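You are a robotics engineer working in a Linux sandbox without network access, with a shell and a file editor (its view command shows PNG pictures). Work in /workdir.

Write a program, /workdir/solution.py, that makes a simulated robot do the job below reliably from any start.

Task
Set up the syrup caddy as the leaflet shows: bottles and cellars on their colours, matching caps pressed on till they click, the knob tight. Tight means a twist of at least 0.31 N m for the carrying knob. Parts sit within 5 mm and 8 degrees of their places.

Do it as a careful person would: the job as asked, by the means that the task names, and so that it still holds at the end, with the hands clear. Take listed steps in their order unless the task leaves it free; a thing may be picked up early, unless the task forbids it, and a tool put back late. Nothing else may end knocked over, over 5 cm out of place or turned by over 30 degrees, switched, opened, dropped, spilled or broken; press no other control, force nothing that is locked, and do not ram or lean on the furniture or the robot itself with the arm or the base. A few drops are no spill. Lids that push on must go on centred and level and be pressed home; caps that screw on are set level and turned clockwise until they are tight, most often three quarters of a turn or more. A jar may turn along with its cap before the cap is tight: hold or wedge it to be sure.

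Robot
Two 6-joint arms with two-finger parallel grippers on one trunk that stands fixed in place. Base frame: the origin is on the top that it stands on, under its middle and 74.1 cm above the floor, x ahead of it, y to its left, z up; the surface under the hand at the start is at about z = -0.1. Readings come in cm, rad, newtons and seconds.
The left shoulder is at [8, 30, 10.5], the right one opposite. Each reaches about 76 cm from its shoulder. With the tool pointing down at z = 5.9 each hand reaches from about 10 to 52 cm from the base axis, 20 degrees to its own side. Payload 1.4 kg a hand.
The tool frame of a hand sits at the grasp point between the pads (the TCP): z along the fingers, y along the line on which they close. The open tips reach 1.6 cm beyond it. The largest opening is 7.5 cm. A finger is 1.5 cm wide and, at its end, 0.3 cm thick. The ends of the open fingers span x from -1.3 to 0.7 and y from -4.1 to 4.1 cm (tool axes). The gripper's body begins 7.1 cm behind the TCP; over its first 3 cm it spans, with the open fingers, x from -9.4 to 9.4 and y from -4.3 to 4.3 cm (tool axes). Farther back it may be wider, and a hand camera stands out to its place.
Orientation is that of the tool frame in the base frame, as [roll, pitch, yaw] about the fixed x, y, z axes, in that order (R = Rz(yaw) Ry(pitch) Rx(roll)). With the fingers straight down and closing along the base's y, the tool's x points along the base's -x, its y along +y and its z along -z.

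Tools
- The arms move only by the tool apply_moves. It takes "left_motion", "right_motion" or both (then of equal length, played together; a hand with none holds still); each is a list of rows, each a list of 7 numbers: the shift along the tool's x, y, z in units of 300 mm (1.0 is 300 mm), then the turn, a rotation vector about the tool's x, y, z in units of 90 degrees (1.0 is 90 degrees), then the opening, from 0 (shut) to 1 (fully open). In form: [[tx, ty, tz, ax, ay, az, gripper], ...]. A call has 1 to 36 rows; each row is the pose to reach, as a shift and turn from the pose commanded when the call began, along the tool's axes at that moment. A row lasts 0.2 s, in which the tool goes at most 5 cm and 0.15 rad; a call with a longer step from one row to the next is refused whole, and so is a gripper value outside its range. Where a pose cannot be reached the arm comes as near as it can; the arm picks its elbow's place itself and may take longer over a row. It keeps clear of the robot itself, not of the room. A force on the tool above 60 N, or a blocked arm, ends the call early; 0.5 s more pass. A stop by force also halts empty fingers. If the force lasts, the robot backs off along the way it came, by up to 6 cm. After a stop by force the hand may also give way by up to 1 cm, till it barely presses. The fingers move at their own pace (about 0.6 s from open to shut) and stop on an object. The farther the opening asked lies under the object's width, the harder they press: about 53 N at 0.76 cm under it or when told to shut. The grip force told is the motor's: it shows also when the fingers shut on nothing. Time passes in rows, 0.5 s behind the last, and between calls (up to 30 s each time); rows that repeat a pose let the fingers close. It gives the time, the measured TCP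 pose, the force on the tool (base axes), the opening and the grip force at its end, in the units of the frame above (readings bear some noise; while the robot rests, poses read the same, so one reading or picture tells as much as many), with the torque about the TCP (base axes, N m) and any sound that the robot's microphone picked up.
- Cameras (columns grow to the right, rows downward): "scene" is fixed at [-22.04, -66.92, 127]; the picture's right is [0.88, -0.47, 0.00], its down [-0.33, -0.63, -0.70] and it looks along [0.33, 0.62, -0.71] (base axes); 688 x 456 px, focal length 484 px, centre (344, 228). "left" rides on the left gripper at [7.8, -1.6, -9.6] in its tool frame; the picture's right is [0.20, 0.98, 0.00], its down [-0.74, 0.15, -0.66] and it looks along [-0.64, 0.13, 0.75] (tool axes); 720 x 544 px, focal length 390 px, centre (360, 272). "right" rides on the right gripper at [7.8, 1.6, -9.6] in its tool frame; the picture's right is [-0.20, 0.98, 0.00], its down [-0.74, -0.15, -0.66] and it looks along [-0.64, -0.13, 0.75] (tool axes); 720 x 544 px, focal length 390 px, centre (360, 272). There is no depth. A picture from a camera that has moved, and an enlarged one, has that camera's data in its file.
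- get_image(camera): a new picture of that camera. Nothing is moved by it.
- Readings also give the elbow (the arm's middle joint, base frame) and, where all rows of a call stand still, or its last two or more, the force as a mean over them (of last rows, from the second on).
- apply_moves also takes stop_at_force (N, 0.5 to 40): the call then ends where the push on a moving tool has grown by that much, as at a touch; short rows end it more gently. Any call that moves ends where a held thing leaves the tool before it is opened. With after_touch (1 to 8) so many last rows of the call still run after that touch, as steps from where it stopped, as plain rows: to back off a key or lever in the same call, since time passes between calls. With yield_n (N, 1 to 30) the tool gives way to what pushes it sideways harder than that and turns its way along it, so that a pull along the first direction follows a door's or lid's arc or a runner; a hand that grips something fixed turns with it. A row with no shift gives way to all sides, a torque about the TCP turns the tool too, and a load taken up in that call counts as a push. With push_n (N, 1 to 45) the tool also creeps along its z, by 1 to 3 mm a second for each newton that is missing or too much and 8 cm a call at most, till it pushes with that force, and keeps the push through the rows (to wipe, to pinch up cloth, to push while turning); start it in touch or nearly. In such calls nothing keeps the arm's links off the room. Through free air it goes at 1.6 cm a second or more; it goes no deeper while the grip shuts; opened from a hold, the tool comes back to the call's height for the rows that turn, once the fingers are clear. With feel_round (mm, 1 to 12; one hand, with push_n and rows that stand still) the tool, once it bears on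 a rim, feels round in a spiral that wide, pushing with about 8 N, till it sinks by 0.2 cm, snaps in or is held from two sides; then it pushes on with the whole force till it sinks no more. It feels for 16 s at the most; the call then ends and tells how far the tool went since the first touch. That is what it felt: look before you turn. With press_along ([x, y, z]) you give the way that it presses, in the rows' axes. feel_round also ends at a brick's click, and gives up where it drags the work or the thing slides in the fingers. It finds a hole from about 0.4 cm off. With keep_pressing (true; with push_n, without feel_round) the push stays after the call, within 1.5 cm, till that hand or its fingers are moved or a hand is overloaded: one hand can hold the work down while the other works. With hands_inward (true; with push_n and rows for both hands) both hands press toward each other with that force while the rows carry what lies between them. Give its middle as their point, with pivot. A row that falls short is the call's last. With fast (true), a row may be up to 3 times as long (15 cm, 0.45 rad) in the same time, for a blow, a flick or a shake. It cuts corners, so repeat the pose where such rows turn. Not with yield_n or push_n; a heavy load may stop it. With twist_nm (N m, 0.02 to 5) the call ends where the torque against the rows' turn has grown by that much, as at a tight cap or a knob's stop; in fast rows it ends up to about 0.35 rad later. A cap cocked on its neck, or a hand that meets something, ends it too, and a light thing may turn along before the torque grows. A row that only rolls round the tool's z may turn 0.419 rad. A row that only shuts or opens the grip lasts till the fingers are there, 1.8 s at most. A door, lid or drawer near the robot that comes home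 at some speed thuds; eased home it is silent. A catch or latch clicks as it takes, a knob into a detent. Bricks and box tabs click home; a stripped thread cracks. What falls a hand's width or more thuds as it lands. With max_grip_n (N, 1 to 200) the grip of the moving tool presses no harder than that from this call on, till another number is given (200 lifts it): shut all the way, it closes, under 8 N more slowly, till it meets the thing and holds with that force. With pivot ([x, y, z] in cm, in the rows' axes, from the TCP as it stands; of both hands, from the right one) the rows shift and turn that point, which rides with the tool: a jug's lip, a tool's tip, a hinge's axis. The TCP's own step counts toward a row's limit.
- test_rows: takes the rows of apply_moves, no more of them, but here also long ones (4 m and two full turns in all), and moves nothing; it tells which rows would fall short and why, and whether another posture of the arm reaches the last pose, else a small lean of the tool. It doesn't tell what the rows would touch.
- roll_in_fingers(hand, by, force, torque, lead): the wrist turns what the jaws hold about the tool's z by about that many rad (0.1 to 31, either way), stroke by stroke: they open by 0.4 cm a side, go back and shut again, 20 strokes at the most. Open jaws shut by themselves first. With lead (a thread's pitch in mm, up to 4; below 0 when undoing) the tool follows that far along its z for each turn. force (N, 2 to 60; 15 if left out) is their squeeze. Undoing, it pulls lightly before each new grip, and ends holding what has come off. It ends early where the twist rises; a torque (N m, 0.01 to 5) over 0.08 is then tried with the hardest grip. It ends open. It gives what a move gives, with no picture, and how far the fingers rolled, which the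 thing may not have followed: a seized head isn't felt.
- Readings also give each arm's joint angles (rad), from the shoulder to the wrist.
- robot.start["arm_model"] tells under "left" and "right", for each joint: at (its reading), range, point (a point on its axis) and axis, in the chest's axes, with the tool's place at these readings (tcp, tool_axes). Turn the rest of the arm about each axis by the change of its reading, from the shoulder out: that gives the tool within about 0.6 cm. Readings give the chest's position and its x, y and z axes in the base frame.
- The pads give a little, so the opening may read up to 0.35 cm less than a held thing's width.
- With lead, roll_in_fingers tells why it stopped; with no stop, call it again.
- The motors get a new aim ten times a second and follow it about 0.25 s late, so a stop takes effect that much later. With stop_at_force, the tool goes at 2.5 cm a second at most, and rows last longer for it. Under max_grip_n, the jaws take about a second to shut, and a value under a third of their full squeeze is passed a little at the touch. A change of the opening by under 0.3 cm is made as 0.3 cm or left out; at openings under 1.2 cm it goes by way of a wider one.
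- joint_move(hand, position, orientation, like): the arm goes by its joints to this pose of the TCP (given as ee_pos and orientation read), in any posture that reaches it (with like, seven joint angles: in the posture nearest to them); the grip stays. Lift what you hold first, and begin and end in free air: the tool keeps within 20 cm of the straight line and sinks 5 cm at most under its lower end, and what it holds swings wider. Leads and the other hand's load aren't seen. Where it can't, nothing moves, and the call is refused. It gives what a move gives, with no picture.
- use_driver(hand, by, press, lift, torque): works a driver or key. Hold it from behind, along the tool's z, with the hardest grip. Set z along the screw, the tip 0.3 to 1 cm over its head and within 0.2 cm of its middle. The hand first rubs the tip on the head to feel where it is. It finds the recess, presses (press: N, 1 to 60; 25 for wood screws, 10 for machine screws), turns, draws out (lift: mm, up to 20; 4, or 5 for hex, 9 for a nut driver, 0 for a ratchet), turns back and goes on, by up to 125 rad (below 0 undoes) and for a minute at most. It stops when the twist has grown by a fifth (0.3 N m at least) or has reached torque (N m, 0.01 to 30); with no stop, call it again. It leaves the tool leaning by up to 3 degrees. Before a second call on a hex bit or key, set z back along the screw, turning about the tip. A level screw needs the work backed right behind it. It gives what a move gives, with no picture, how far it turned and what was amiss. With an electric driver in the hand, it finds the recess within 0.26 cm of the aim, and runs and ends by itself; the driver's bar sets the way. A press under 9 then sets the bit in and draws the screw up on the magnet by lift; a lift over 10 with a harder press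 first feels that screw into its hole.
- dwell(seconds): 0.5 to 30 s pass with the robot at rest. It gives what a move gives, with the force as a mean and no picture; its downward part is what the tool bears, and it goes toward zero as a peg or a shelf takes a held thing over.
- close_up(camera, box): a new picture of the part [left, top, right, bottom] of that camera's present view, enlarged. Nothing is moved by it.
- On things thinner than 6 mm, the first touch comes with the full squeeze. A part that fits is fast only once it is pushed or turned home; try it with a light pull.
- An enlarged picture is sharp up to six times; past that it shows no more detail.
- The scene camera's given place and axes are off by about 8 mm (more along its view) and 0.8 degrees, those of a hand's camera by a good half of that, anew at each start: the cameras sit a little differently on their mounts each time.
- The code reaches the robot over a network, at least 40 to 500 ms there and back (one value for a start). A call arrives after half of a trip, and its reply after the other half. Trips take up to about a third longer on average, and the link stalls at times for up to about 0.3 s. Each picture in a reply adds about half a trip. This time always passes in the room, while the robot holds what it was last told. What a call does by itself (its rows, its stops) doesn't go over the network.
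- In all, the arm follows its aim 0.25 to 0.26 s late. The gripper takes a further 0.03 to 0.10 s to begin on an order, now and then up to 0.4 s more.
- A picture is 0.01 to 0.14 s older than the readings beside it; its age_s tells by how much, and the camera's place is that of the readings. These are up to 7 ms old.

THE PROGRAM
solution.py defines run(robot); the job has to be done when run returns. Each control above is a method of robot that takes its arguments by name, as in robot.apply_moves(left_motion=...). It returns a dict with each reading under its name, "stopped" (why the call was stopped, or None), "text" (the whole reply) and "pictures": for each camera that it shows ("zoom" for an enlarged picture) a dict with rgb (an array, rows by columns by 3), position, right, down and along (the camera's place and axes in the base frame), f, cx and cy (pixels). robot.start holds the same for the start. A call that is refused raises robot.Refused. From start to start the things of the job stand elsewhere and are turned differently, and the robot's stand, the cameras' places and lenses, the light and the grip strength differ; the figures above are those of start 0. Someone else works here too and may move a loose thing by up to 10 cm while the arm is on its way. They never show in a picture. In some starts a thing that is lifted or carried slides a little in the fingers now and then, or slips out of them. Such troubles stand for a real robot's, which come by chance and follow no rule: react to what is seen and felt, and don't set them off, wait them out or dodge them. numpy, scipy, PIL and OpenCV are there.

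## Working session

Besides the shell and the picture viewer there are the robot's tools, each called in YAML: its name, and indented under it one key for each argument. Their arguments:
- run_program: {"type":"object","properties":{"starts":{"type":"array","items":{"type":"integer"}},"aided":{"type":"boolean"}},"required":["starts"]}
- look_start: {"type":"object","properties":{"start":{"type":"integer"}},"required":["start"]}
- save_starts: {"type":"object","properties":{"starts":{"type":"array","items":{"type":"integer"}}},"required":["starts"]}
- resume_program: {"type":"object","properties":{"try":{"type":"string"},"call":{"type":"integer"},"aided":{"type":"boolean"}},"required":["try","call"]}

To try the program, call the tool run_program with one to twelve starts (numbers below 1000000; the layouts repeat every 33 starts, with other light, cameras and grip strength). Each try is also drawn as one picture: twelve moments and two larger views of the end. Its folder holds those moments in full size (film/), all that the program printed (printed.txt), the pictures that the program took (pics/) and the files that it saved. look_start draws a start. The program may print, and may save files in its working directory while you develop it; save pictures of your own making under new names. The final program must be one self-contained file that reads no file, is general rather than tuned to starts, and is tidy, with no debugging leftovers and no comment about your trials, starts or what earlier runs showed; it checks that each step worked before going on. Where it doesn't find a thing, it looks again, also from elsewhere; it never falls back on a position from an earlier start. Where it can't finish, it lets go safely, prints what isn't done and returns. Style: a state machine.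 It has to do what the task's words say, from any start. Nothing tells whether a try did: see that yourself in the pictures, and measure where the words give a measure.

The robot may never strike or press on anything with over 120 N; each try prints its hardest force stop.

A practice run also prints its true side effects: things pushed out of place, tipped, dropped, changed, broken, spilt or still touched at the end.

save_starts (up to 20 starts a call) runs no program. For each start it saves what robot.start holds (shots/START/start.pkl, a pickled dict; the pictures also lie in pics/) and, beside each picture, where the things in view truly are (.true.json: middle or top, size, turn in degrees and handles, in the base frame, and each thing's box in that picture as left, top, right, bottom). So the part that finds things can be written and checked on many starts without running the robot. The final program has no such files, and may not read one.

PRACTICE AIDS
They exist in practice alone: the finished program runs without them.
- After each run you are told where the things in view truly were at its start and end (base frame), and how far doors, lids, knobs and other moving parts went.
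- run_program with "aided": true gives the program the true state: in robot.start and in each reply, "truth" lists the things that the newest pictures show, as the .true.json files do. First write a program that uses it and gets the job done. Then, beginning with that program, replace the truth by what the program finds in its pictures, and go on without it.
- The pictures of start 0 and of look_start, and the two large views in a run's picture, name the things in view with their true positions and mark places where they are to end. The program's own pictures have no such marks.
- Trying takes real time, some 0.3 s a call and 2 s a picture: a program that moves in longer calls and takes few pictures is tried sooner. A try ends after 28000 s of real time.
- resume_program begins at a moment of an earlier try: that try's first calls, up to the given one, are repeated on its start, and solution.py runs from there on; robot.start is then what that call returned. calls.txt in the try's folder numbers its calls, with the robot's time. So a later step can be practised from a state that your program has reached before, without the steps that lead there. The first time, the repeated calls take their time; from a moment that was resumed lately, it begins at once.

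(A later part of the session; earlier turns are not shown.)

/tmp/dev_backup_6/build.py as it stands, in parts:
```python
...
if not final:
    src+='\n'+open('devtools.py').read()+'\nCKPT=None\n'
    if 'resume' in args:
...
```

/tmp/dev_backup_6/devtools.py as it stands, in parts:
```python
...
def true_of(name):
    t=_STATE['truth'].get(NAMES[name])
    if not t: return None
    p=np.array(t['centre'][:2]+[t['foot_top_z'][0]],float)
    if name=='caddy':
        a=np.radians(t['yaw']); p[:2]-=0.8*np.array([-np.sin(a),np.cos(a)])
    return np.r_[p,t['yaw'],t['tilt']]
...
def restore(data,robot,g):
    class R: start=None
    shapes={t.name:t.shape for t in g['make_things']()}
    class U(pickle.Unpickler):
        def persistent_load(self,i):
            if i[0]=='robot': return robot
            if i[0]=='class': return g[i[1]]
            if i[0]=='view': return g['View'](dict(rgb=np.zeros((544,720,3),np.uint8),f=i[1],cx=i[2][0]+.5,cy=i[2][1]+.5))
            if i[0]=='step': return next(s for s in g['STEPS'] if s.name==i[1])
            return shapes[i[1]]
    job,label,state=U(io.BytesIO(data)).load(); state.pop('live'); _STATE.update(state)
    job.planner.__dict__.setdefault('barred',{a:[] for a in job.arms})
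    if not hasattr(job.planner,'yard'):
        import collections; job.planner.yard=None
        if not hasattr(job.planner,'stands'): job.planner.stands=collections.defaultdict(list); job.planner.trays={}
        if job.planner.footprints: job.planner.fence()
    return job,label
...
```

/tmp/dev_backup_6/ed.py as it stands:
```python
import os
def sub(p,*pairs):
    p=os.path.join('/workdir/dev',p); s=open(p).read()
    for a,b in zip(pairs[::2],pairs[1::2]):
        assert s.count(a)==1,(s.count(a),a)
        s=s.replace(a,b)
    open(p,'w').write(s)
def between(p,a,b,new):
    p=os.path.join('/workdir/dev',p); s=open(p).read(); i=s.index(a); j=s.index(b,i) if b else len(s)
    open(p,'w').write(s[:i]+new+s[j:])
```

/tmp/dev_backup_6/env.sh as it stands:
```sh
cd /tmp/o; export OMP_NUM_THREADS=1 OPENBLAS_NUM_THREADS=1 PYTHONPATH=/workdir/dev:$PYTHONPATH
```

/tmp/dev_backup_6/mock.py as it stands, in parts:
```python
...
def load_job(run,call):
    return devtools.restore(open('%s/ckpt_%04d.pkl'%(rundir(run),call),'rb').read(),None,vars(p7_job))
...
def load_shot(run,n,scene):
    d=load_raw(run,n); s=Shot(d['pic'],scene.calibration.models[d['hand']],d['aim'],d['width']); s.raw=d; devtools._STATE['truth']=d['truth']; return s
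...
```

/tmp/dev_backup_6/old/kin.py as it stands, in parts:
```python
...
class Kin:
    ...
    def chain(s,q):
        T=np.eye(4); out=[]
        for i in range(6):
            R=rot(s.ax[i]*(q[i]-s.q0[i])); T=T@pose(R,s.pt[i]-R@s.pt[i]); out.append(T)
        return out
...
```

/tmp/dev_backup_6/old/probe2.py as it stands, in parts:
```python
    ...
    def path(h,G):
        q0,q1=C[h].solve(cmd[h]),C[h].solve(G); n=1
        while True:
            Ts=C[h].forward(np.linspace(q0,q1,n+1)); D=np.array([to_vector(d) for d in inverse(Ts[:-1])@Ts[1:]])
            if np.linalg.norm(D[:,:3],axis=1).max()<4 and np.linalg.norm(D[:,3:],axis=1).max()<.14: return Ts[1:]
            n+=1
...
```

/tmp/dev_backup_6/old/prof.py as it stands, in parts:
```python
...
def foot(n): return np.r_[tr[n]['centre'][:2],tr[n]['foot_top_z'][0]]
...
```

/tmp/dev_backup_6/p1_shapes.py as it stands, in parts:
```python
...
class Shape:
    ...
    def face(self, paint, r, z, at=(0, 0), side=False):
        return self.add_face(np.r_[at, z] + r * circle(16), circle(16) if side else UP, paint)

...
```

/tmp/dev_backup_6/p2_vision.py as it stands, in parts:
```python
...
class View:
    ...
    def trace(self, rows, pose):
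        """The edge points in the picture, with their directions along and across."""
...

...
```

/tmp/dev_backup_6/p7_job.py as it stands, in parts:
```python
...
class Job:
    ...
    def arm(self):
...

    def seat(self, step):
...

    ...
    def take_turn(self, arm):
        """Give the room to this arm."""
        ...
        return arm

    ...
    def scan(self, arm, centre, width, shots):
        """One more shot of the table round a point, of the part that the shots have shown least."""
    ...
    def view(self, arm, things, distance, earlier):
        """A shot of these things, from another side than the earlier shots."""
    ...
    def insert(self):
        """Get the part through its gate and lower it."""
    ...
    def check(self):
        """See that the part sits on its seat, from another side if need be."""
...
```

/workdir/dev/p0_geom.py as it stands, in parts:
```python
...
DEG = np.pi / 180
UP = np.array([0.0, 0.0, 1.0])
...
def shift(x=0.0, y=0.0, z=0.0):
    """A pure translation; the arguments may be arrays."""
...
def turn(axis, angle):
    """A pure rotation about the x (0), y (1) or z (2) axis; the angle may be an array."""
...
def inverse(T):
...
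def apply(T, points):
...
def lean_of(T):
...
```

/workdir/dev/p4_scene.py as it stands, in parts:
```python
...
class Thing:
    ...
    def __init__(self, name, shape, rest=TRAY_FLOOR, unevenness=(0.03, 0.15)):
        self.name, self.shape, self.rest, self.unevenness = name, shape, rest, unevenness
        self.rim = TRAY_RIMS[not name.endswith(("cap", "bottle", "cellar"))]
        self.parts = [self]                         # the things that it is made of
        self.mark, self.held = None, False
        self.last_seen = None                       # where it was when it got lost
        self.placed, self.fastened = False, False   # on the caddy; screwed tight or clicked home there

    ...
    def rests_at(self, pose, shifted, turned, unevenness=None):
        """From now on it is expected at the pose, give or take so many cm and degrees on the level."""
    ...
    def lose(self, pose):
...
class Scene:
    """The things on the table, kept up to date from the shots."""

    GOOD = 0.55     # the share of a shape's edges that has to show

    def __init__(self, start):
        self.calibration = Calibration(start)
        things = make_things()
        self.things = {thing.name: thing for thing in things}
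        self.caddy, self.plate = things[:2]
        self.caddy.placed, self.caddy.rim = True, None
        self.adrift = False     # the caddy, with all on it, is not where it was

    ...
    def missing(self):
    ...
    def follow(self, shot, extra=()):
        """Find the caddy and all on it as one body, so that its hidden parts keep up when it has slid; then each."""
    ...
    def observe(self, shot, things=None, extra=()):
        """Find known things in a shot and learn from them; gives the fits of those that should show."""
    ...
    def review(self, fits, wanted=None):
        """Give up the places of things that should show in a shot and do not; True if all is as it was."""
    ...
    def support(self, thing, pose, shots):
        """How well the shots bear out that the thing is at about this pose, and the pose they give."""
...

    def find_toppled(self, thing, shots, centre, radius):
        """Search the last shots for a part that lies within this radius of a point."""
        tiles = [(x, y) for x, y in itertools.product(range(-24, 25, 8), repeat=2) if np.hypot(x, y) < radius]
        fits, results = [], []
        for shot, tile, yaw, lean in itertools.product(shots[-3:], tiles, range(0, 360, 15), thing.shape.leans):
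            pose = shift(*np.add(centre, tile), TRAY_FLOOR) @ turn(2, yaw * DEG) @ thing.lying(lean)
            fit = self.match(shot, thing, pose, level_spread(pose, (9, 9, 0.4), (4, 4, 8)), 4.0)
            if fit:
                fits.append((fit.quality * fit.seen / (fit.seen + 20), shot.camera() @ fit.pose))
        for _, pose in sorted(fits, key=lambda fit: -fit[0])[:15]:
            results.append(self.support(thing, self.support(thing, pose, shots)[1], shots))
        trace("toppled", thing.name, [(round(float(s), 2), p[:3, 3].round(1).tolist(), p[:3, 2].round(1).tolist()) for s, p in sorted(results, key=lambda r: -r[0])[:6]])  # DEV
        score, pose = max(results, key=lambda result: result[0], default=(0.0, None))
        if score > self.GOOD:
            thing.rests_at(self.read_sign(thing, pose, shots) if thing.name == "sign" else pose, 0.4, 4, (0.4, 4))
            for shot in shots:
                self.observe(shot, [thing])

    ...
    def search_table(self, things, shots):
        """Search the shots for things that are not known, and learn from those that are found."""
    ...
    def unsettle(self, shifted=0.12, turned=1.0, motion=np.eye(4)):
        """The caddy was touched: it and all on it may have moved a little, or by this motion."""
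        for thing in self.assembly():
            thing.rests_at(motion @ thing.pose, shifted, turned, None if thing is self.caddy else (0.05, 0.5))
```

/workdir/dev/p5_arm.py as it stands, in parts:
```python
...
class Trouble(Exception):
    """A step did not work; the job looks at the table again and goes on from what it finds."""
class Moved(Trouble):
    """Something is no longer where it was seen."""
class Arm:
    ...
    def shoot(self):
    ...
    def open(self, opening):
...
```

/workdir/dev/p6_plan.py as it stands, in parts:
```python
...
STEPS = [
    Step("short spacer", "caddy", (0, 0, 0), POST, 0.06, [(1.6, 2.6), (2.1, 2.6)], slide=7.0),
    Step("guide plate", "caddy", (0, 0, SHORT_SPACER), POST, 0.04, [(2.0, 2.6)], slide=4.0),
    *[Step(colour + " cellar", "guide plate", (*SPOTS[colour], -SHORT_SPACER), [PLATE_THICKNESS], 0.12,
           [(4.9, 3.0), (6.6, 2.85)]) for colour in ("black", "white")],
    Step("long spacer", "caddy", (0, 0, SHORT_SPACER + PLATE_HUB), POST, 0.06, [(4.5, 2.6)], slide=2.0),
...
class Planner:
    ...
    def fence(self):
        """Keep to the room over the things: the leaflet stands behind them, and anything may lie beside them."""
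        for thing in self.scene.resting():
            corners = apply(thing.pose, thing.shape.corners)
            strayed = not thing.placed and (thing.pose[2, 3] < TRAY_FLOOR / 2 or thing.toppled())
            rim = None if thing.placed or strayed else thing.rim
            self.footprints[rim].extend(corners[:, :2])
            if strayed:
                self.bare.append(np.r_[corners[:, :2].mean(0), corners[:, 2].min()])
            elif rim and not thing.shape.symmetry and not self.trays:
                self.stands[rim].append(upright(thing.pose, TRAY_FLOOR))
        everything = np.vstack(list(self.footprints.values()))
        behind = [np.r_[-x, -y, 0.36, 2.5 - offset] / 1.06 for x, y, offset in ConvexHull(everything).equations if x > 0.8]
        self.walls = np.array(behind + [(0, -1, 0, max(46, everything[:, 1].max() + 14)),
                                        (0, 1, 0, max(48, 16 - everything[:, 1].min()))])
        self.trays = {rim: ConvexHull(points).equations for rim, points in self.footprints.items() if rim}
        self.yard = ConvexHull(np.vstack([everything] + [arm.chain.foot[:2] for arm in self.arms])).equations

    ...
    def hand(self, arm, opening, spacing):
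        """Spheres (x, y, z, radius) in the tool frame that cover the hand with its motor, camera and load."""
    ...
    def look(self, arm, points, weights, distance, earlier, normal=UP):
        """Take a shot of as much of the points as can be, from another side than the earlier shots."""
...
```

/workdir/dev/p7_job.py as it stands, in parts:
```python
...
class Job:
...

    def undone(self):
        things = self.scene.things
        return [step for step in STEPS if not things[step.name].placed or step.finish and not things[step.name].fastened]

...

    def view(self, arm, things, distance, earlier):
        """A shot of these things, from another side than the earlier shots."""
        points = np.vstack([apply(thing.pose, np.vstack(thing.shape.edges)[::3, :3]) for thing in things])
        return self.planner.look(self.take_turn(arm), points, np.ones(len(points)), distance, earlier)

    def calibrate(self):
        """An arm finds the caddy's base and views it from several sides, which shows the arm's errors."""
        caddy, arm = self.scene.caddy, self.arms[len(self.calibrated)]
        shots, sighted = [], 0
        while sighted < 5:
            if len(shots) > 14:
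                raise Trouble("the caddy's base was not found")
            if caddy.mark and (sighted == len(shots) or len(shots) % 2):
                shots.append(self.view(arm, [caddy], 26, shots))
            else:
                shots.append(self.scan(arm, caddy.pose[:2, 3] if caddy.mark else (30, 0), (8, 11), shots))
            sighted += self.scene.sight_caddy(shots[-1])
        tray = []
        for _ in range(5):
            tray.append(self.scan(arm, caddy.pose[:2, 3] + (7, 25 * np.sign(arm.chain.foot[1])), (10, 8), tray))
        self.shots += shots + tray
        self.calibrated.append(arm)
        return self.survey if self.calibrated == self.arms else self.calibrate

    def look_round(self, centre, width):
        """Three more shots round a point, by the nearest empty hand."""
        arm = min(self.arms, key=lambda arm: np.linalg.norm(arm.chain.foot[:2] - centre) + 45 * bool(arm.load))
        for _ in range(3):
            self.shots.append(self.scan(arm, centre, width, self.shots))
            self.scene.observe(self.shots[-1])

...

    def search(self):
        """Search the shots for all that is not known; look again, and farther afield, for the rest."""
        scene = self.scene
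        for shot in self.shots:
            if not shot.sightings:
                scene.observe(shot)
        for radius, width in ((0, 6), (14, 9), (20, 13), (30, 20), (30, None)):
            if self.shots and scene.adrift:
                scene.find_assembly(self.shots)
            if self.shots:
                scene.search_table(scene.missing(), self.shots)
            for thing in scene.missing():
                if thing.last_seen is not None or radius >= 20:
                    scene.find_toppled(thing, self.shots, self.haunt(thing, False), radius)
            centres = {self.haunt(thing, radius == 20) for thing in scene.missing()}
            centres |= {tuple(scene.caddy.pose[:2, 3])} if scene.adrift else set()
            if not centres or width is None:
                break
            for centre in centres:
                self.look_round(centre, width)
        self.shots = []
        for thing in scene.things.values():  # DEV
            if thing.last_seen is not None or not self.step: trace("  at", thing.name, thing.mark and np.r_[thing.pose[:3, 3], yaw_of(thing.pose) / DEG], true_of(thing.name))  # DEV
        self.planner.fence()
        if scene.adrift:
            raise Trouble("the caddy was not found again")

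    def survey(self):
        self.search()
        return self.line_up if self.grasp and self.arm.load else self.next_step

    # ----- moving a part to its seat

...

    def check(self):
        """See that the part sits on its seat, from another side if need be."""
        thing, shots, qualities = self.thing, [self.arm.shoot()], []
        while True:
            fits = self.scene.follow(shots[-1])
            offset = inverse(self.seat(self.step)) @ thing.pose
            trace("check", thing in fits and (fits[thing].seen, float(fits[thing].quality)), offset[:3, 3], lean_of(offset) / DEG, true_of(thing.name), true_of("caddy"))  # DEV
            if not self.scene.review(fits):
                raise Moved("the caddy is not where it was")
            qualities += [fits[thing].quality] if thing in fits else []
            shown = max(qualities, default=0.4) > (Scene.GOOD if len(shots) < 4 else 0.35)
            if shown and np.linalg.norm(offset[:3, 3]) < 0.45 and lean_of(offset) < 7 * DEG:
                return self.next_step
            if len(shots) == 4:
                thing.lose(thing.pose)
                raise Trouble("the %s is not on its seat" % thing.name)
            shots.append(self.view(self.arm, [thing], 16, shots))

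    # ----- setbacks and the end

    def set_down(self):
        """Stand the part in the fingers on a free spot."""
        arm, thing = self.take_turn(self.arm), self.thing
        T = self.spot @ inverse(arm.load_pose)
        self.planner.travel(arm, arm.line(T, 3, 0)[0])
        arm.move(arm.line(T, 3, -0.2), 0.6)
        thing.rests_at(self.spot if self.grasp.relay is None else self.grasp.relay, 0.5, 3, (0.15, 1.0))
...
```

```bash
cp -r /workdir/dev /tmp/dev_backup_7; cd /workdir/dev; cat > /tmp/o/e1.py <<'E'
import sys; sys.path.insert(0,'/workdir/dev')
from ed import *
sub('p7_job.py',
'''    def undone(self):
''','''    def sits(self, step, higher=0.0):
        """Whether a part is on its seat, or at most so much higher."""
        offset = inverse(self.seat(step)) @ self.scene.things[step.name].pose
        miss = offset[:3, 3] - UP * np.clip(offset[2, 3], 0, higher)
        return np.linalg.norm(miss) < 0.45 and lean_of(offset) < 7 * DEG

    def undone(self):
''',
'''    def view(self, arm, things, distance, earlier):
        """A shot of these things, from another side than the earlier shots."""
        points = np.vstack([apply(thing.pose, np.vstack(thing.shape.edges)[::3, :3]) for thing in things])
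        return self.planner.look(self.take_turn(arm), points, np.ones(len(points)), distance, earlier)
''','''    def view(self, arm, thing, distance, earlier):
        """A shot of a thing (of the sign, a shot of its face), from another side than the earlier shots."""
        points = apply(thing.pose, np.vstack(thing.shape.edges)[::3, :3])
        normal = thing.pose[:3, 1] if thing.name == "sign" else UP
        return self.planner.look(self.take_turn(arm), points, np.ones(len(points)), distance, earlier, normal)
''',
'self.view(arm, [caddy], 26, shots)','self.view(arm, caddy, 26, shots)',
'''    def search(self):
''','''    def search_seats(self):
        """A part that got lost on its way may have fallen onto its seat, or be caught above it."""
        for step in STEPS:
            thing, mate = self.scene.things[step.name], self.scene.things[step.mate]
            if thing in self.scene.missing() and thing.last_seen is not None and mate.placed:
                self.scene.find_over(thing, self.seat(step), step.mouth, self.shots)
                thing.placed = bool(thing.mark) and self.sits(step, (step.mouth - 0.1) * bool(step.finish))
                thing.fastened = thing.fastened and (not thing.mark or self.sits(step))

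    def search(self):
''',
'''                scene.search_table(scene.missing(), self.shots)
''','''                scene.search_table(scene.missing(), self.shots)
            if self.shots and not scene.adrift:
                self.search_seats()
''')
between('p7_job.py','    def check(self):','    # ----- setbacks','''    def check(self):
        """See that the part sits on its seat, from another side if need be. The sign has to show its face."""
        thing, shots, qualities = self.thing, [self.arm.shoot()], []
        while True:
            fits = self.scene.follow(shots[-1])
            offset = inverse(self.seat(self.step)) @ thing.pose  # DEV
            trace("check", thing in fits and (fits[thing].seen, float(fits[thing].quality), len(fits[thing].paint)), offset[:3, 3], lean_of(offset) / DEG, true_of(thing.name), true_of("caddy"))  # DEV
            if not self.scene.review(fits):
                thing.lose(thing.pose)
                raise Moved("the caddy is not where it was")
            if thing in fits and (thing.name != "sign" or len(fits[thing].paint) >= 3):
                qualities.append(fits[thing].quality)
            shown = qualities and (max(qualities) > Scene.GOOD or len(shots) > 3 and np.median(qualities) > Scene.FAIR)
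            if shown and self.sits(self.step):
                return self.next_step
            if len(shots) == 5:
                thing.lose(thing.pose)
                raise Trouble("the %s is not on its seat" % thing.name)
            shots.append(self.view(self.arm, thing, 16, shots))

''')
sub('p4_scene.py',
'''    GOOD = 0.55     # the share of a shape's edges that has to show
''','''    GOOD, FAIR = 0.55, 0.43     # the share of a shape's edges that has to show: anywhere, and where it is expected
''',
'''    def find_toppled(self''','''    def find_over(self, thing, seat, height, shots):
        """Search the shots for a part on this seat or up to so far over it; the sign may stand on a corner."""
        leans = np.arange(-24, 25, 8) * DEG if thing.name == "sign" else [0.0]
        results = [self.support(thing, shift(z=z) @ seat @ turn(1, lean), shots[-6:])
                   for z in np.arange(0, height + 0.3, 0.5) for lean in leans]
        trace("over", thing.name, [(round(float(s), 2), (inverse(seat) @ p)[:3, 3].round(1).tolist(), round(lean_of(p) / DEG)) for s, p in sorted(results, key=lambda r: -r[0])[:4]])  # DEV
        score, pose = max(results, key=lambda result: result[0])
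        if score > self.FAIR:
            thing.rests_at(pose, 0.2, 2, (0.2, 2 * thing.wobble))
            for shot in shots:
                self.observe(shot, [thing])

    def find_toppled(self''',
'''        self.parts = [self]                         # the things that it is made of
''','''        self.wobble = 2.5 if name == "sign" else 0.5    # by how many degrees it may lean on its seat
        self.parts = [self]                         # the things that it is made of
''',
'None if thing is self.caddy else (0.05, 0.5))','None if thing is self.caddy else (0.05, thing.wobble))')
sub('p6_plan.py',
'''            rim = None if thing.placed or strayed else thing.rim
''','''            rim = None if thing.placed or strayed or thing.pose[2, 3] > thing.rest + 0.6 else thing.rim
''')
E
python /tmp/o/e1.py; . env.sh; cat > /tmp/o/seat2.py <<'E'
from mock import *
import re,copy,sys
_tr=builtins.trace; got=[]
builtins.trace=lambda *a: got.append(a) if a[0]=='over' else None
for d in sorted(glob.glob('/workdir/runs/037_start*')):
    run='%d:%s'%(int(d.split('/')[-1][:3]),d.split('start')[-1]); L=open(d+'/trace.txt').read().split('\n')
    if d.split('start')[-1] not in sys.argv[1:]: continue
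    for i,l in enumerate(L):
        if '===== check' not in l: continue
        call=int(l[1:].split('|')[0]); j=next(j for j in range(i+1,len(L)) if '=====' in L[j]); shots=[int(re.search(r'shot (\d+)',l).group(1)) for l in L[i:j] if '] shot' in l]
        job,label=load_job(run,call); sc=job.scene
        for t in sc.things.values(): t.wobble=2.5 if t.name=='sign' else .5
        S=[load_shot(run,n,sc) for n in shots]
        for s in S: sc.follow(s)
        t=job.thing; m=t.mark; t.mark=None; got.clear(); t0=time.process_time()
        sc.find_over(t,job.seat(job.step),job.step.mouth,S); t.mark=m
        print(run,len(S),'PRESENT',got[0][1],got[0][2][:2],'%.1fs'%(time.process_time()-t0),end='   ')
        nx=[st for st in STEPS if not sc.things[st.name].placed]
        if nx:
            st=nx[0]; t=sc.things[st.name]; t.mark=None; got.clear(); sc.find_over(t,job.seat(st),st.mouth,S); print('ABSENT',got[0][1],got[0][2][:1],end='')
        print()
E
(python seat2.py 102 105 116 117 > a.txt &  python seat2.py 103 106 113 118 > b.txt; wait); cat a.txt b.txt
```

```text
37:102 1 PRESENT short spacer [(0.41, [-0.1, -0.0, 0.3], 1), (0.34, [0.0, -0.1, -0.1], 1)] 0.7s   ABSENT guide plate [(0.08, [0.1, 0.0, 8.0], 1)]
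37:102 1 PRESENT guide plate [(0.8, [-0.0, -0.0, -0.1], 0), (0.62, [-0.1, 0.0, 0.0], 0)] 3.5s   ABSENT black cellar [(0.0, [0.0, 0.0, 0.0], 0)]
37:102 1 PRESENT black cellar [(0.96, [0.0, -0.1, 0.3], 1), (0.95, [-0.0, -0.1, 0.1], 0)] 0.3s   ABSENT white cellar [(0.0, [0.0, 0.0, -0.0], 0)]
37:102 1 PRESENT white cellar [(0.83, [-0.1, 0.1, 0.2], 0), (0.82, [-0.1, 0.0, 0.1], 0)] 0.3s   ABSENT long spacer [(0.0, [-0.0, 0.0, 0.0], 0)]
37:102 1 PRESENT long spacer [(0.78, [-0.1, -0.0, 0.1], 0), (0.73, [-0.0, -0.1, -0.0], 0)] 0.6s   ABSENT knob [(0.0, [0.0, 0.0, 0.0], 0)]
37:102 1 PRESENT knob [(0.75, [-0.1, 0.0, 0.1], 1), (0.75, [0.1, -0.0, -0.1], 0)] 0.2s   ABSENT green bottle [(0.0, [0.0, 0.0, 0.0], 0)]
37:102 1 PRESENT green bottle [(0.8, [-0.1, 0.0, 0.1], 0), (0.57, [0.1, 0.2, 0.4], 1)] 0.4s   ABSENT blue bottle [(0.0, [-0.0, 0.0, 0.0], 0)]
37:102 1 PRESENT blue bottle [(0.84, [0.0, -0.0, 0.0], 1), (0.84, [0.0, -0.0, 0.1], 1)] 0.3s   ABSENT red bottle [(0.0, [0.0, 0.0, 0.0], 0)]
37:102 1 PRESENT red bottle [(0.85, [0.1, 0.0, 0.1], 0), (0.84, [0.1, 0.0, 0.1], 0)] 0.4s   ABSENT yellow bottle [(0.0, [0.0, 0.0, 0.0], 0)]
37:102 1 PRESENT yellow bottle [(0.74, [-0.0, 0.1, 0.1], 1), (0.64, [-0.0, 0.2, 0.2], 1)] 0.4s   ABSENT green cap [(0.0, [0.0, -0.0, 0.0], 0)]
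37:102 1 PRESENT green cap [(0.63, [0.0, -0.0, 0.1], 1), (0.61, [0.1, 0.0, 0.2], 1)] 0.3s   ABSENT blue cap [(0.0, [0.0, 0.0, 0.0], 0)]
37:102 1 PRESENT blue cap [(0.63, [-0.0, 0.0, 0.0], 1), (0.61, [-0.0, 0.0, 0.1], 1)] 0.3s   ABSENT red cap [(0.0, [0.0, 0.0, 0.0], 1)]
37:102 1 PRESENT red cap [(0.64, [0.0, -0.0, -0.0], 1), (0.63, [-0.0, 0.1, 0.2], 1)] 0.3s   ABSENT yellow cap [(0.0, [0.0, 0.0, 0.0], 1)]
37:102 1 PRESENT yellow cap [(0.75, [-0.1, -0.1, -0.1], 1), (0.73, [-0.0, -0.1, -0.0], 1)] 0.3s   ABSENT sign [(0.0, [0.0, 0.0, 0.0], 24)]
37:102 2 PRESENT sign [(0.77, [-0.1, -0.2, 0.4], 1), (0.75, [-0.1, -0.2, 0.0], 1)] 2.9s   
37:105 2 PRESENT short spacer [(0.55, [-0.1, 0.1, 0.6], 1), (0.51, [-0.1, 0.0, 0.2], 0)] 1.3s   ABSENT guide plate [(0.12, [-0.3, -0.1, 0.9], 0)]
37:105 1 PRESENT guide plate [(0.77, [0.0, -0.0, -0.1], 0), (0.61, [0.0, 0.0, -0.0], 0)] 3.7s   ABSENT black cellar [(0.0, [0.0, 0.0, 0.0], 0)]
37:105 1 PRESENT black cellar [(0.91, [0.1, 0.0, 0.1], 0), (0.6, [0.2, -0.2, 0.3], 1)] 0.3s   ABSENT white cellar [(0.0, [0.0, 0.0, 0.0], 0)]
37:105 1 PRESENT white cellar [(0.87, [-0.0, -0.1, 0.0], 1), (0.84, [-0.0, -0.0, 0.2], 0)] 0.3s   ABSENT long spacer [(0.11, [-0.6, -0.1, 0.5], 1)]
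37:105 2 PRESENT long spacer [(0.74, [0.0, 0.1, 0.2], 0), (0.73, [-0.0, 0.1, 0.0], 0)] 1.1s   ABSENT knob [(0.0, [0.0, 0.0, -0.0], 0)]
37:105 2 PRESENT knob [(0.74, [0.1, 0.1, 0.0], 0), (0.7, [0.1, 0.1, -0.0], 0)] 0.3s   ABSENT green bottle [(0.05, [-0.4, -0.0, 0.1], 0)]
37:105 1 PRESENT green bottle [(0.58, [-0.1, 0.1, 0.1], 1), (0.56, [-0.1, 0.1, 0.1], 1)] 0.4s   ABSENT blue bottle [(0.0, [0.0, 0.0, 0.0], 0)]
37:105 1 PRESENT blue bottle [(0.8, [0.0, -0.0, 0.0], 1), (0.78, [-0.0, -0.0, 0.0], 1)] 0.4s   ABSENT red bottle [(0.0, [0.0, 0.0, 0.0], 0)]
37:105 1 PRESENT red bottle [(0.52, [-0.1, 0.0, 0.1], 0), (0.5, [-0.1, 0.1, 0.1], 0)] 0.4s   ABSENT yellow bottle [(0.0, [0.0, 0.0, 0.0], 0)]
37:105 1 PRESENT yellow bottle [(0.81, [0.0, -0.0, 0.0], 1), (0.81, [0.0, -0.0, 0.0], 1)] 0.4s   ABSENT green cap [(0.0, [-0.0, 0.0, 0.0], 0)]
37:105 1 PRESENT green cap [(0.65, [0.1, 0.0, -0.0], 0), (0.63, [0.0, 0.0, 0.0], 0)] 0.3s   ABSENT blue cap [(0.0, [0.0, 0.0, 0.0], 0)]
37:105 1 PRESENT blue cap [(0.75, [0.1, 0.0, 0.2], 1), (0.74, [0.0, 0.1, 0.1], 1)] 0.3s   ABSENT red cap [(0.0, [0.0, 0.0, -0.0], 1)]
37:105 1 PRESENT red cap [(0.63, [0.0, -0.0, -0.1], 1), (0.61, [0.0, -0.0, -0.0], 1)] 0.3s   ABSENT yellow cap [(0.0, [0.0, 0.0, 0.0], 0)]
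37:105 1 PRESENT yellow cap [(0.72, [-0.0, -0.0, -0.0], 1), (0.72, [-0.0, 0.0, 0.0], 1)] 0.3s   ABSENT sign [(0.0, [0.0, 0.0, 0.0], 24)]
37:105 1 PRESENT sign [(0.69, [0.6, 0.0, -0.2], 5), (0.69, [0.0, 0.1, 0.0], 1)] 1.8s   
37:116 3 PRESENT short spacer [(0.51, [0.1, -0.1, -0.1], 0), (0.5, [0.1, -0.0, 0.2], 1)] 1.8s   ABSENT guide plate [(0.18, [-0.2, 0.3, 9.0], 0)]
37:116 1 PRESENT guide plate [(0.76, [0.0, -0.0, -0.1], 0), (0.7, [0.0, 0.0, -0.0], 0)] 3.6s   ABSENT black cellar [(0.0, [0.0, -0.0, 0.0], 0)]
37:116 1 PRESENT black cellar [(1.02, [-0.0, 0.1, 0.1], 0), (0.98, [0.0, 0.0, 0.2], 0)] 0.3s   ABSENT white cellar [(0.0, [0.0, 0.0, 0.0], 0)]
37:116 1 PRESENT white cellar [(0.95, [-0.1, 0.1, 0.2], 0), (0.93, [-0.1, 0.1, 0.1], 0)] 0.3s   ABSENT long spacer [(0.17, [0.1, 0.3, 6.7], 1)]
37:116 1 PRESENT long spacer [(0.64, [-0.0, -0.2, 0.2], 1), (0.51, [-0.0, -0.1, 0.0], 0)] 0.6s   ABSENT knob [(0.0, [0.0, 0.0, 0.0], 0)]
37:116 2 PRESENT knob [(0.74, [-0.0, -0.0, 0.1], 1), (0.73, [-0.0, -0.0, 0.1], 0)] 0.3s   ABSENT green bottle [(0.0, [0.0, 0.0, 0.0], 0)]
37:116 1 PRESENT green bottle [(0.73, [-0.1, 0.1, -0.0], 0), (0.73, [-0.1, 0.1, 0.0], 0)] 0.4s   ABSENT blue bottle [(0.0, [0.0, 0.0, 0.0], 0)]
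37:116 1 PRESENT blue bottle [(0.74, [-0.0, -0.1, 0.0], 0), (0.74, [-0.0, -0.1, 0.0], 0)] 0.4s   ABSENT red bottle [(0.0, [0.0, 0.0, 0.0], 0)]
37:116 1 PRESENT red bottle [(0.72, [-0.1, 0.1, 0.0], 0), (0.71, [-0.1, 0.1, 0.0], 0)] 0.4s   ABSENT yellow bottle [(0.0, [0.0, 0.0, 0.0], 0)]
37:116 1 PRESENT yellow bottle [(0.85, [0.1, 0.2, 0.1], 0), (0.59, [-0.0, -0.0, 0.5], 1)] 0.4s   ABSENT green cap [(0.0, [0.0, 0.0, 0.0], 0)]
37:116 1 PRESENT green cap [(0.65, [-0.0, 0.0, -0.0], 1), (0.63, [-0.0, -0.0, 0.0], 1)] 0.3s   ABSENT blue cap [(0.0, [0.0, 0.0, 0.0], 0)]
37:116 1 PRESENT blue cap [(0.58, [0.0, -0.1, 0.2], 0), (0.57, [-0.0, -0.0, 0.0], 0)] 0.3s   ABSENT red cap [(0.0, [0.0, 0.0, 0.0], 1)]
37:116 1 PRESENT red cap [(0.68, [0.0, -0.0, -0.0], 0), (0.65, [-0.0, -0.0, 0.1], 0)] 0.3s   ABSENT yellow cap [(0.0, [0.0, 0.0, 0.0], 0)]
37:116 1 PRESENT yellow cap [(0.74, [-0.1, -0.0, 0.1], 0), (0.74, [-0.0, -0.0, 0.0], 0)] 0.4s   ABSENT sign [(0.0, [-0.0, 0.0, 0.0], 24)]
37:116 3 PRESENT sign [(0.72, [-0.1, -0.1, 0.1], 2), (0.7, [-0.1, -0.1, 0.2], 2)] 4.9s   
37:117 1 PRESENT short spacer [(0.49, [0.0, -0.2, 0.3], 1), (0.49, [0.0, -0.3, 0.7], 2)] 0.8s   ABSENT guide plate [(0.0, [0.0, 0.0, 0.0], 0)]
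37:117 1 PRESENT guide plate [(0.84, [0.0, -0.0, 0.0], 0), (0.82, [0.0, -0.0, 0.0], 0)] 3.8s   ABSENT black cellar [(0.0, [-0.0, 0.0, 0.0], 0)]
37:117 1 PRESENT black cellar [(0.96, [0.1, -0.1, 0.1], 0), (0.95, [0.0, -0.1, 0.2], 0)] 0.3s   ABSENT white cellar [(0.1, [-0.4, 0.2, 2.6], 1)]
37:117 1 PRESENT white cellar [(1.01, [0.2, 0.1, 0.1], 0), (1.0, [0.2, 0.2, 0.3], 1)] 0.3s   ABSENT long spacer [(0.1, [-0.4, -0.2, 6.3], 0)]
37:117 1 PRESENT long spacer [(0.73, [0.1, -0.0, 0.1], 1), (0.73, [0.1, -0.1, 0.3], 1)] 0.6s   ABSENT knob [(0.0, [0.0, 0.0, 0.0], 0)]
37:117 2 PRESENT knob [(0.76, [0.0, 0.1, 0.1], 0), (0.74, [-0.0, 0.1, -0.0], 0)] 0.3s   ABSENT green bottle [(0.0, [0.0, 0.0, 0.0], 0)]
37:117 1 PRESENT green bottle [(0.47, [0.0, 0.0, 0.1], 0), (0.46, [0.0, 0.1, 0.1], 0)] 0.3s   ABSENT blue bottle [(0.0, [-0.0, 0.0, 0.0], 0)]
37:117 1 PRESENT blue bottle [(0.79, [-0.1, 0.1, 0.0], 0), (0.52, [-0.1, 0.0, 0.2], 1)] 0.3s   ABSENT red bottle [(0.0, [-0.0, 0.0, 0.0], 0)]
37:117 1 PRESENT red bottle [(0.81, [0.1, 0.1, -0.0], 0), (0.48, [0.3, 0.0, 0.4], 0)] 0.4s   ABSENT yellow bottle [(0.0, [-0.0, 0.5, 0.0], 0)]
37:117 1 PRESENT yellow bottle [(0.54, [0.1, 0.0, 0.1], 1), (0.53, [0.1, 0.0, 0.1], 1)] 0.4s   ABSENT green cap [(0.0, [0.0, 0.0, 0.0], 0)]
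37:117 1 PRESENT green cap [(0.6, [0.0, -0.0, 0.0], 0), (0.59, [0.0, -0.0, 0.1], 0)] 0.3s   ABSENT blue cap [(0.0, [0.0, 0.0, 0.0], 0)]
37:117 1 PRESENT blue cap [(0.6, [0.1, 0.0, 0.1], 0), (0.6, [0.1, -0.0, 0.1], 0)] 0.3s   ABSENT red cap [(0.0, [-0.0, 0.0, 0.0], 0)]
37:117 1 PRESENT red cap [(0.72, [-0.0, 0.0, -0.0], 0), (0.72, [-0.0, 0.0, 0.0], 0)] 0.3s   ABSENT yellow cap [(0.0, [-0.0, 0.0, 0.0], 0)]
37:117 1 PRESENT yellow cap [(0.74, [0.0, -0.0, 0.1], 0), (0.73, [-0.0, -0.0, 0.0], 0)] 0.3s   ABSENT sign [(0.0, [0.0, -0.0, 0.0], 24)]
37:117 4 PRESENT sign [(0.79, [0.7, 0.1, 0.6], 15), (0.72, [0.4, 0.2, 0.7], 10)] 7.6s   
37:103 2 PRESENT short spacer [(0.52, [0.1, -0.0, -0.1], 0), (0.48, [0.1, 0.0, 0.3], 1)] 1.2s   ABSENT guide plate [(0.1, [-0.2, 0.5, -0.2], 1)]
37:103 1 PRESENT guide plate [(0.81, [0.0, -0.0, -0.0], 0), (0.78, [0.0, 0.0, 0.0], 0)] 3.1s   ABSENT black cellar [(0.0, [0.0, 0.0, 0.0], 0)]
37:103 1 PRESENT black cellar [(0.83, [0.0, -0.1, 0.1], 1), (0.82, [0.0, -0.2, -0.0], 0)] 0.3s   ABSENT white cellar [(0.0, [0.0, 0.0, 0.0], 0)]
37:103 1 PRESENT white cellar [(0.85, [0.1, -0.1, 0.0], 0), (0.83, [0.2, -0.2, 0.1], 0)] 0.3s   ABSENT long spacer [(0.14, [-0.6, -0.2, 0.5], 1)]
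37:103 1 PRESENT long spacer [(0.81, [0.2, 0.0, 0.3], 1), (0.81, [0.3, 0.0, 0.5], 1)] 0.6s   ABSENT knob [(0.0, [0.0, -0.0, 0.0], 0)]
37:103 1 PRESENT knob [(0.62, [0.0, -0.2, 0.3], 0), (0.62, [0.1, -0.3, 0.5], 0)] 0.3s   ABSENT green bottle [(0.0, [0.0, -0.0, -0.0], 0)]
37:103 1 PRESENT green bottle [(0.81, [0.0, 0.2, -0.0], 0), (0.56, [0.3, 0.3, 0.4], 0)] 0.3s   ABSENT blue bottle [(0.0, [0.0, 0.0, 0.0], 0)]
37:103 1 PRESENT blue bottle [(0.71, [0.0, -0.0, 0.0], 0), (0.41, [-0.0, 0.2, 0.4], 2)] 0.4s   ABSENT red bottle [(0.0, [0.0, 0.0, -0.0], 0)]
37:103 1 PRESENT red bottle [(0.9, [-0.1, 0.2, 0.1], 0), (0.58, [0.1, 0.0, 0.4], 1)] 0.4s   ABSENT yellow bottle [(0.0, [0.0, 0.0, 0.0], 0)]
37:103 1 PRESENT yellow bottle [(0.0, [0.2, -0.1, 0.1], 0), (0.0, [0.2, -0.1, 0.1], 0)] 0.2s   ABSENT green cap [(0.0, [0.0, 0.0, 0.0], 1)]
37:103 1 PRESENT green cap [(0.53, [0.1, 0.0, 0.1], 0), (0.5, [0.0, -0.0, 0.1], 0)] 0.3s   ABSENT blue cap [(0.0, [0.0, 0.0, 0.0], 0)]
37:103 1 PRESENT blue cap [(0.68, [-0.0, -0.0, -0.1], 0), (0.64, [0.0, -0.0, 0.0], 0)] 0.3s   ABSENT red cap [(0.0, [0.0, 0.0, -0.0], 0)]
37:103 1 PRESENT red cap [(0.6, [0.0, -0.1, -0.0], 1), (0.6, [0.0, 0.0, 0.1], 1)] 0.3s   ABSENT yellow cap [(0.0, [0.0, 0.0, 0.0], 0)]
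37:103 2 PRESENT yellow cap [(0.77, [0.0, 0.0, -0.0], 0), (0.77, [0.0, 0.0, -0.0], 0)] 0.3s   ABSENT sign [(0.0, [0.0, 0.0, 0.0], 24)]
37:103 1 PRESENT sign [(0.68, [-0.3, 0.1, -0.2], 1), (0.67, [-0.4, 0.1, 0.3], 3)] 1.6s   
37:106 2 PRESENT short spacer [(0.48, [0.1, -0.0, 0.2], 1), (0.46, [-0.0, -0.1, -0.1], 0)] 1.4s   ABSENT guide plate [(0.1, [-0.2, -0.3, 7.0], 1)]
37:106 1 PRESENT guide plate [(0.81, [-0.0, -0.0, -0.0], 0), (0.79, [0.0, -0.0, -0.0], 0)] 3.6s   ABSENT black cellar [(0.14, [0.5, -0.4, 3.2], 0)]
37:106 1 PRESENT black cellar [(0.92, [0.0, 0.1, 0.1], 0), (0.9, [0.0, 0.0, 0.0], 0)] 0.3s   ABSENT white cellar [(0.0, [0.0, -0.0, -0.0], 0)]
37:106 1 PRESENT white cellar [(0.89, [-0.1, -0.1, 0.2], 1), (0.88, [-0.1, -0.1, 0.1], 1)] 0.3s   ABSENT long spacer [(0.0, [0.0, 0.0, 0.0], 0)]
37:106 1 PRESENT long spacer [(0.7, [0.0, 0.0, 0.2], 1), (0.62, [-0.1, 0.0, 0.0], 1)] 0.6s   ABSENT knob [(0.0, [0.0, 0.0, 0.0], 0)]
37:106 1 PRESENT knob [(0.87, [-0.0, -0.0, -0.0], 0), (0.86, [-0.0, -0.0, 0.1], 0)] 0.2s   ABSENT green bottle [(0.0, [0.0, -0.0, 0.0], 0)]
37:106 1 PRESENT green bottle [(0.67, [-0.2, -0.2, -0.0], 0), (0.3, [0.2, -0.1, 0.4], 1)] 0.4s   ABSENT blue bottle [(0.0, [0.0, 0.0, -0.0], 0)]
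37:106 1 PRESENT blue bottle [(0.79, [0.0, 0.1, 0.1], 1), (0.69, [0.1, -0.0, 0.1], 0)] 0.4s   ABSENT red bottle [(0.0, [0.0, 0.0, 0.0], 0)]
37:106 1 PRESENT red bottle [(0.88, [0.0, -0.2, 0.1], 0), (0.88, [0.0, -0.3, 0.1], 0)] 0.4s   ABSENT yellow bottle [(0.0, [0.0, 0.0, 0.0], 0)]
37:106 1 PRESENT yellow bottle [(0.74, [0.2, 0.2, 0.1], 0), (0.58, [0.0, -0.0, 0.5], 1)] 0.4s   ABSENT green cap [(0.0, [0.0, 0.0, 0.0], 1)]
37:106 1 PRESENT green cap [(0.57, [-0.0, -0.0, 0.0], 1), (0.55, [0.0, -0.0, 0.1], 1)] 0.3s   ABSENT blue cap [(0.0, [0.0, 0.0, 0.0], 1)]
37:106 1 PRESENT blue cap [(0.65, [-0.0, 0.0, 0.0], 0), (0.63, [0.0, -0.0, 0.1], 0)] 0.3s   ABSENT red cap [(0.0, [0.0, 0.0, -0.0], 0)]
37:106 1 PRESENT red cap [(0.67, [0.1, -0.0, -0.0], 1), (0.66, [0.1, -0.0, 0.0], 1)] 0.3s   ABSENT yellow cap [(0.0, [0.0, 0.0, 0.0], 0)]
37:106 1 PRESENT yellow cap [(0.67, [0.0, 0.0, -0.0], 1), (0.64, [-0.0, 0.0, 0.0], 1)] 0.3s   ABSENT sign [(0.0, [0.0, 0.0, 0.0], 24)]
37:106 1 PRESENT sign [(0.63, [0.1, 0.0, 0.1], 1), (0.62, [-0.1, 0.1, -0.1], 2)] 2.0s   
37:113 2 PRESENT short spacer [(0.57, [0.0, 0.2, 0.6], 0), (0.55, [0.0, 0.1, 0.4], 0)] 1.2s   ABSENT guide plate [(0.12, [-0.0, -0.4, 1.9], 0)]
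37:113 1 PRESENT guide plate [(0.78, [0.0, 0.0, -0.0], 0), (0.72, [0.0, 0.0, -0.0], 0)] 3.3s   ABSENT black cellar [(0.0, [0.0, 0.0, 0.0], 0)]
37:113 1 PRESENT black cellar [(0.95, [0.1, -0.1, 0.2], 0), (0.93, [0.0, -0.0, 0.1], 0)] 0.3s   ABSENT white cellar [(0.15, [0.5, -0.0, 0.0], 0)]
37:113 1 PRESENT white cellar [(0.56, [0.1, -0.1, 0.1], 1), (0.52, [0.1, 0.2, 0.3], 1)] 0.3s   ABSENT long spacer [(0.22, [0.4, -0.4, 6.3], 0)]
37:113 1 PRESENT long spacer [(0.58, [0.0, 0.1, 0.2], 1), (0.57, [0.0, 0.0, 0.0], 1)] 0.6s   ABSENT knob [(0.0, [0.0, 0.0, 0.0], 0)]
37:113 1 PRESENT knob [(0.42, [-0.0, 0.0, -0.1], 1), (0.25, [0.1, 0.2, 0.2], 1)] 0.1s   ABSENT green bottle [(0.0, [-0.0, 0.0, -0.0], 0)]
37:113 1 PRESENT green bottle [(0.84, [0.1, 0.0, 0.1], 0), (0.52, [0.3, 0.2, 0.4], 0)] 0.4s   ABSENT blue bottle [(0.0, [0.0, 0.0, 0.0], 0)]
37:113 1 PRESENT blue bottle [(0.62, [0.2, -0.0, 0.0], 0), (0.41, [-0.1, 0.3, 0.3], 1)] 0.4s   ABSENT red bottle [(0.0, [-0.0, 0.0, 0.0], 0)]
37:113 1 PRESENT red bottle [(0.91, [0.0, 0.0, 0.1], 0), (0.59, [0.3, 0.1, 0.5], 1)] 0.4s   ABSENT yellow bottle [(0.0, [0.0, 0.0, 0.0], 0)]
37:113 1 PRESENT yellow bottle [(0.52, [0.2, 0.0, 0.1], 0), (0.3, [-0.1, 0.2, 0.3], 1)] 0.4s   ABSENT green cap [(0.0, [-0.0, 0.0, 0.0], 1)]
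37:113 1 PRESENT green cap [(0.65, [0.1, 0.0, 0.1], 0), (0.63, [0.0, 0.0, 0.0], 0)] 0.3s   ABSENT blue cap [(0.0, [0.0, 0.0, 0.0], 1)]
37:113 1 PRESENT blue cap [(0.65, [0.0, 0.1, -0.1], 0), (0.61, [0.1, 0.0, 0.0], 0)] 0.3s   ABSENT red cap [(0.0, [0.0, 0.0, 0.0], 0)]
37:113 1 PRESENT red cap [(0.71, [0.1, -0.0, 0.0], 0), (0.7, [0.0, -0.0, -0.0], 0)] 0.3s   ABSENT yellow cap [(0.0, [0.0, 0.0, 0.0], 1)]
37:113 2 PRESENT yellow cap [(0.74, [0.1, -0.1, 0.0], 0), (0.72, [0.1, -0.1, 0.1], 0)] 0.3s   ABSENT sign [(0.0, [-0.0, 0.0, 0.0], 24)]
37:113 2 PRESENT sign [(0.83, [-0.0, 0.1, 0.2], 1), (0.8, [-0.1, 0.1, 0.1], 0)] 2.8s   
37:118 2 PRESENT short spacer [(0.5, [0.1, -0.0, 0.4], 1), (0.47, [0.2, 0.0, 0.6], 1)] 1.3s   ABSENT guide plate [(0.1, [-0.1, -0.1, 2.4], 2)]
37:118 1 PRESENT guide plate [(0.84, [0.0, -0.0, -0.0], 0), (0.81, [0.0, -0.0, -0.0], 0)] 3.2s   ABSENT black cellar [(0.0, [0.0, 0.0, -0.0], 0)]
37:118 1 PRESENT black cellar [(0.75, [0.1, -0.1, -0.0], 0), (0.73, [0.1, -0.0, 0.0], 0)] 0.3s   ABSENT white cellar [(0.0, [0.0, -0.0, 0.0], 0)]
37:118 1 PRESENT white cellar [(0.79, [0.1, -0.1, 0.0], 0), (0.71, [0.1, -0.2, 0.1], 0)] 0.3s   ABSENT long spacer [(0.0, [0.0, 0.0, 0.0], 0)]
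37:118 1 PRESENT long spacer [(0.51, [0.1, 0.0, -0.0], 0), (0.48, [0.2, 0.0, 0.1], 1)] 0.5s   ABSENT knob [(0.0, [0.0, -0.0, 0.0], 0)]
37:118 1 PRESENT knob [(0.68, [0.1, -0.1, -0.1], 1), (0.63, [-0.0, 0.1, 0.1], 1)] 0.2s   ABSENT green bottle [(0.0, [0.0, -0.0, 0.0], 0)]
37:118 1 PRESENT green bottle [(0.75, [0.1, 0.0, 0.0], 1), (0.75, [0.1, 0.0, 0.0], 1)] 0.4s   ABSENT blue bottle [(0.0, [0.0, -0.0, -0.0], 0)]
37:118 1 PRESENT blue bottle [(0.88, [0.0, -0.1, 0.0], 0), (0.63, [0.1, -0.1, 0.3], 2)] 0.3s   ABSENT red bottle [(0.0, [0.0, 0.0, 0.0], 0)]
37:118 1 PRESENT red bottle [(0.8, [0.0, -0.1, 0.1], 0), (0.6, [0.3, -0.2, 0.3], 1)] 0.4s   ABSENT yellow bottle [(0.0, [0.0, 0.0, -0.0], 0)]
37:118 1 PRESENT yellow bottle [(0.51, [0.2, 0.1, 0.1], 0), (0.5, [0.2, 0.1, 0.1], 0)] 0.4s   ABSENT green cap [(0.0, [0.0, -0.0, 0.0], 1)]
37:118 1 PRESENT green cap [(0.73, [0.0, -0.0, 0.0], 1), (0.7, [0.0, 0.1, -0.0], 1)] 0.3s   ABSENT blue cap [(0.0, [0.0, -0.0, 0.0], 0)]
37:118 2 PRESENT blue cap [(0.73, [0.1, 0.0, -0.0], 0), (0.72, [0.1, 0.0, -0.0], 0)] 0.3s   ABSENT red cap [(0.0, [0.0, 0.0, 0.0], 0)]
37:118 1 PRESENT red cap [(0.68, [0.0, 0.1, -0.0], 0), (0.67, [0.1, 0.0, 0.1], 0)] 0.3s   ABSENT yellow cap [(0.0, [0.0, 0.0, 0.0], 1)]
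37:118 1 PRESENT yellow cap [(0.74, [-0.1, -0.0, -0.1], 0), (0.73, [-0.0, -0.0, -0.0], 0)] 0.3s   ABSENT sign [(0.0, [0.0, 0.0, 0.0], 24)]
37:118 1 PRESENT sign [(0.54, [-0.2, -0.1, 0.5], 1), (0.52, [-0.0, -0.1, 0.9], 0)] 1.5s   
```

```bash
cd /workdir/dev; cat > /tmp/o/e2.py <<'E'
import sys; sys.path.insert(0,'/workdir/dev')
from ed import *
sub('p4_scene.py','GOOD, FAIR = 0.55, 0.43     #','GOOD, FAIR = 0.55, 0.4      #',
'''        score, pose = max(results, key=lambda result: result[0])
        if score > self.FAIR:
''','''        score, pose = max(results, key=lambda result: result[0] + 0.1 * (result is results[0]))
        if score > self.FAIR:
''',
'''leans = np.arange(-24, 25, 8) * DEG if thing.name == "sign" else [0.0]
        results = [self.support(thing, shift(z=z) @ seat @ turn(1, lean), shots[-6:])''',
'''leans = (0, -8, 8, -16, 16, -24, 24) if thing.name == "sign" else [0]
        results = [self.support(thing, shift(z=z) @ seat @ turn(1, lean * DEG), shots[-6:])''',
'"""Search the shots for a part on this seat or up to so far over it; the sign may stand on a corner."""',
'"""Search the shots for a part on this seat or, less likely, up to so far over it; the sign may be cocked."""')
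sub('p7_job.py',
'''    def look_round(self, centre, width):
        """Three more shots round a point, by the nearest empty hand."""
        arm = min(self.arms, key=lambda arm: np.linalg.norm(arm.chain.foot[:2] - centre) + 45 * bool(arm.load))
        for _ in range(3):
            self.shots.append(self.scan(arm, centre, width, self.shots))
''','''    def scout(self, centre):
        """The arm that is best placed to look at a point: a near one, with an empty hand."""
        return min(self.arms, key=lambda arm: np.linalg.norm(arm.chain.foot[:2] - centre) + 45 * bool(arm.load))

    def look_round(self, centre, width):
        for _ in range(3):
            self.shots.append(self.scan(self.scout(centre), centre, width, self.shots))
''',
'''        self.search()
        return self.line_up if''','''        self.search()
        if self.step and self.step not in self.undone():
            return self.check
        return self.line_up if''',
'''        thing, shots, qualities = self.thing, [self.arm.shoot()], []
''','''        arm = self.arm if self.grasp else self.scout(self.thing.pose[:2, 3])
        thing, shots, qualities = self.thing, [arm.shoot()], []
''',
'''                thing.lose(thing.pose)
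                raise Trouble("the %s is not on its seat" % thing.name)
            shots.append(self.view(self.arm, thing, 16, shots))''','''                thing.lose(thing.pose)
                self.shots = shots
                raise Trouble("the %s is not on its seat" % thing.name)
            shots.append(self.view(arm, thing, 16, shots))''')
sub('devtools.py',"    job.planner.__dict__.setdefault('barred'","    for t in job.scene.things.values(): t.wobble=2.5 if t.name=='sign' else .5\n    job.planner.__dict__.setdefault('barred'")
E
python /tmp/o/e2.py; python build.py dev stop="black cellar" resume 37:114 75; . env.sh; (python /workdir/dev/t4.py 0 1 2 3 4 5 6 7 8 9 10 11 12 13 14 15 16 17 18 19 > t4.txt 2>&1 &)
```

```text
try 037_start114 call 75
2409 lines
```

resume_program:
  try: "037_start114"
  call: 75
  aided: true

```text
start 114: the program ran to its end; ended at 270 s after 32 calls; force stops 0; side effects: none; picture: runs/038_start114/film.png
truly, at the start (base frame, cm): syrup caddy base middle [37.0, 5.9, 6.9], turned -79.0 degrees; maple syrup bottle middle [45.0, 23.1, 4.9], turned -86.0 degrees; cherry syrup bottle middle [44.0, 37.0, 4.9], turned -86.0 degrees; blueberry syrup bottle middle [44.5, 30.1, 4.9], turned -86.0 degrees; apple syrup bottle middle [38.0, 33.1, 4.9], turned -86.0 degrees; small salt cellar middle [26.1, 19.2, 3.8], turned 84.0 degrees; small pepper cellar middle [39.6, 20.2, 3.8], turned -18.0 degrees; guide plate middle [45.2, -19.6, 2.6], turned -86.0 degrees; short spacer middle [31.9, -15.0, 1.4], turned -85.0 degrees; long spacer middle [34.0, -20.3, 3.1], turned -86.0 degrees; hotcake sign middle [28.3, -25.2, 3.8], turned -86.0 degrees; yellow pour cap middle [32.1, 36.2, 1.7], turned -86.0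 degrees; red pour cap middle [25.6, 27.3, 1.7], turned 45.0 degrees; blue pour cap middle [31.7, 30.9, 1.7], turned -166.0 degrees; green pour cap middle [38.8, 25.7, 1.7], turned -86.0 degrees; carrying knob middle [34.4, -26.8, 2.0], turned -86.0 degrees
truly, at the end (base frame, cm): syrup caddy base middle [37.0, 5.9, 6.9], turned -79.0 degrees; maple syrup bottle middle [45.0, 23.1, 4.9], turned -86.0 degrees; cherry syrup bottle middle [44.0, 37.0, 4.9], turned -86.0 degrees; blueberry syrup bottle middle [44.5, 30.1, 4.9], turned -86.0 degrees; apple syrup bottle middle [38.0, 33.1, 4.9], turned -86.0 degrees; small salt cellar middle [26.1, 19.2, 3.8], turned 84.0 degrees; small pepper cellar middle [39.6, 20.2, 3.8], turned -18.0 degrees; guide plate middle [36.2, 5.7, 5.1], turned -79.0 degrees; short spacer middle [36.2, 5.7, 2.2], turned -126.0 degrees; long spacer middle [34.0, -20.3, 3.1], turned -86.0 degrees; hotcake sign middle [28.3, -25.2, 3.8], turned -86.0 degrees; yellow pour cap middle [32.1, 36.2, 1.7], turned -86.0 degrees; red pour cap middle [25.6, 27.3, 1.7], turned 45.0 degrees; blue pour cap middle [31.7, 30.9, 1.7], turned -166.0 degrees; green pour cap middle [38.8, 25.7, 1.7], turned -86.0 degrees; carrying knob middle [34.4, -26.8, 2.0], turned -86.0 degrees
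```

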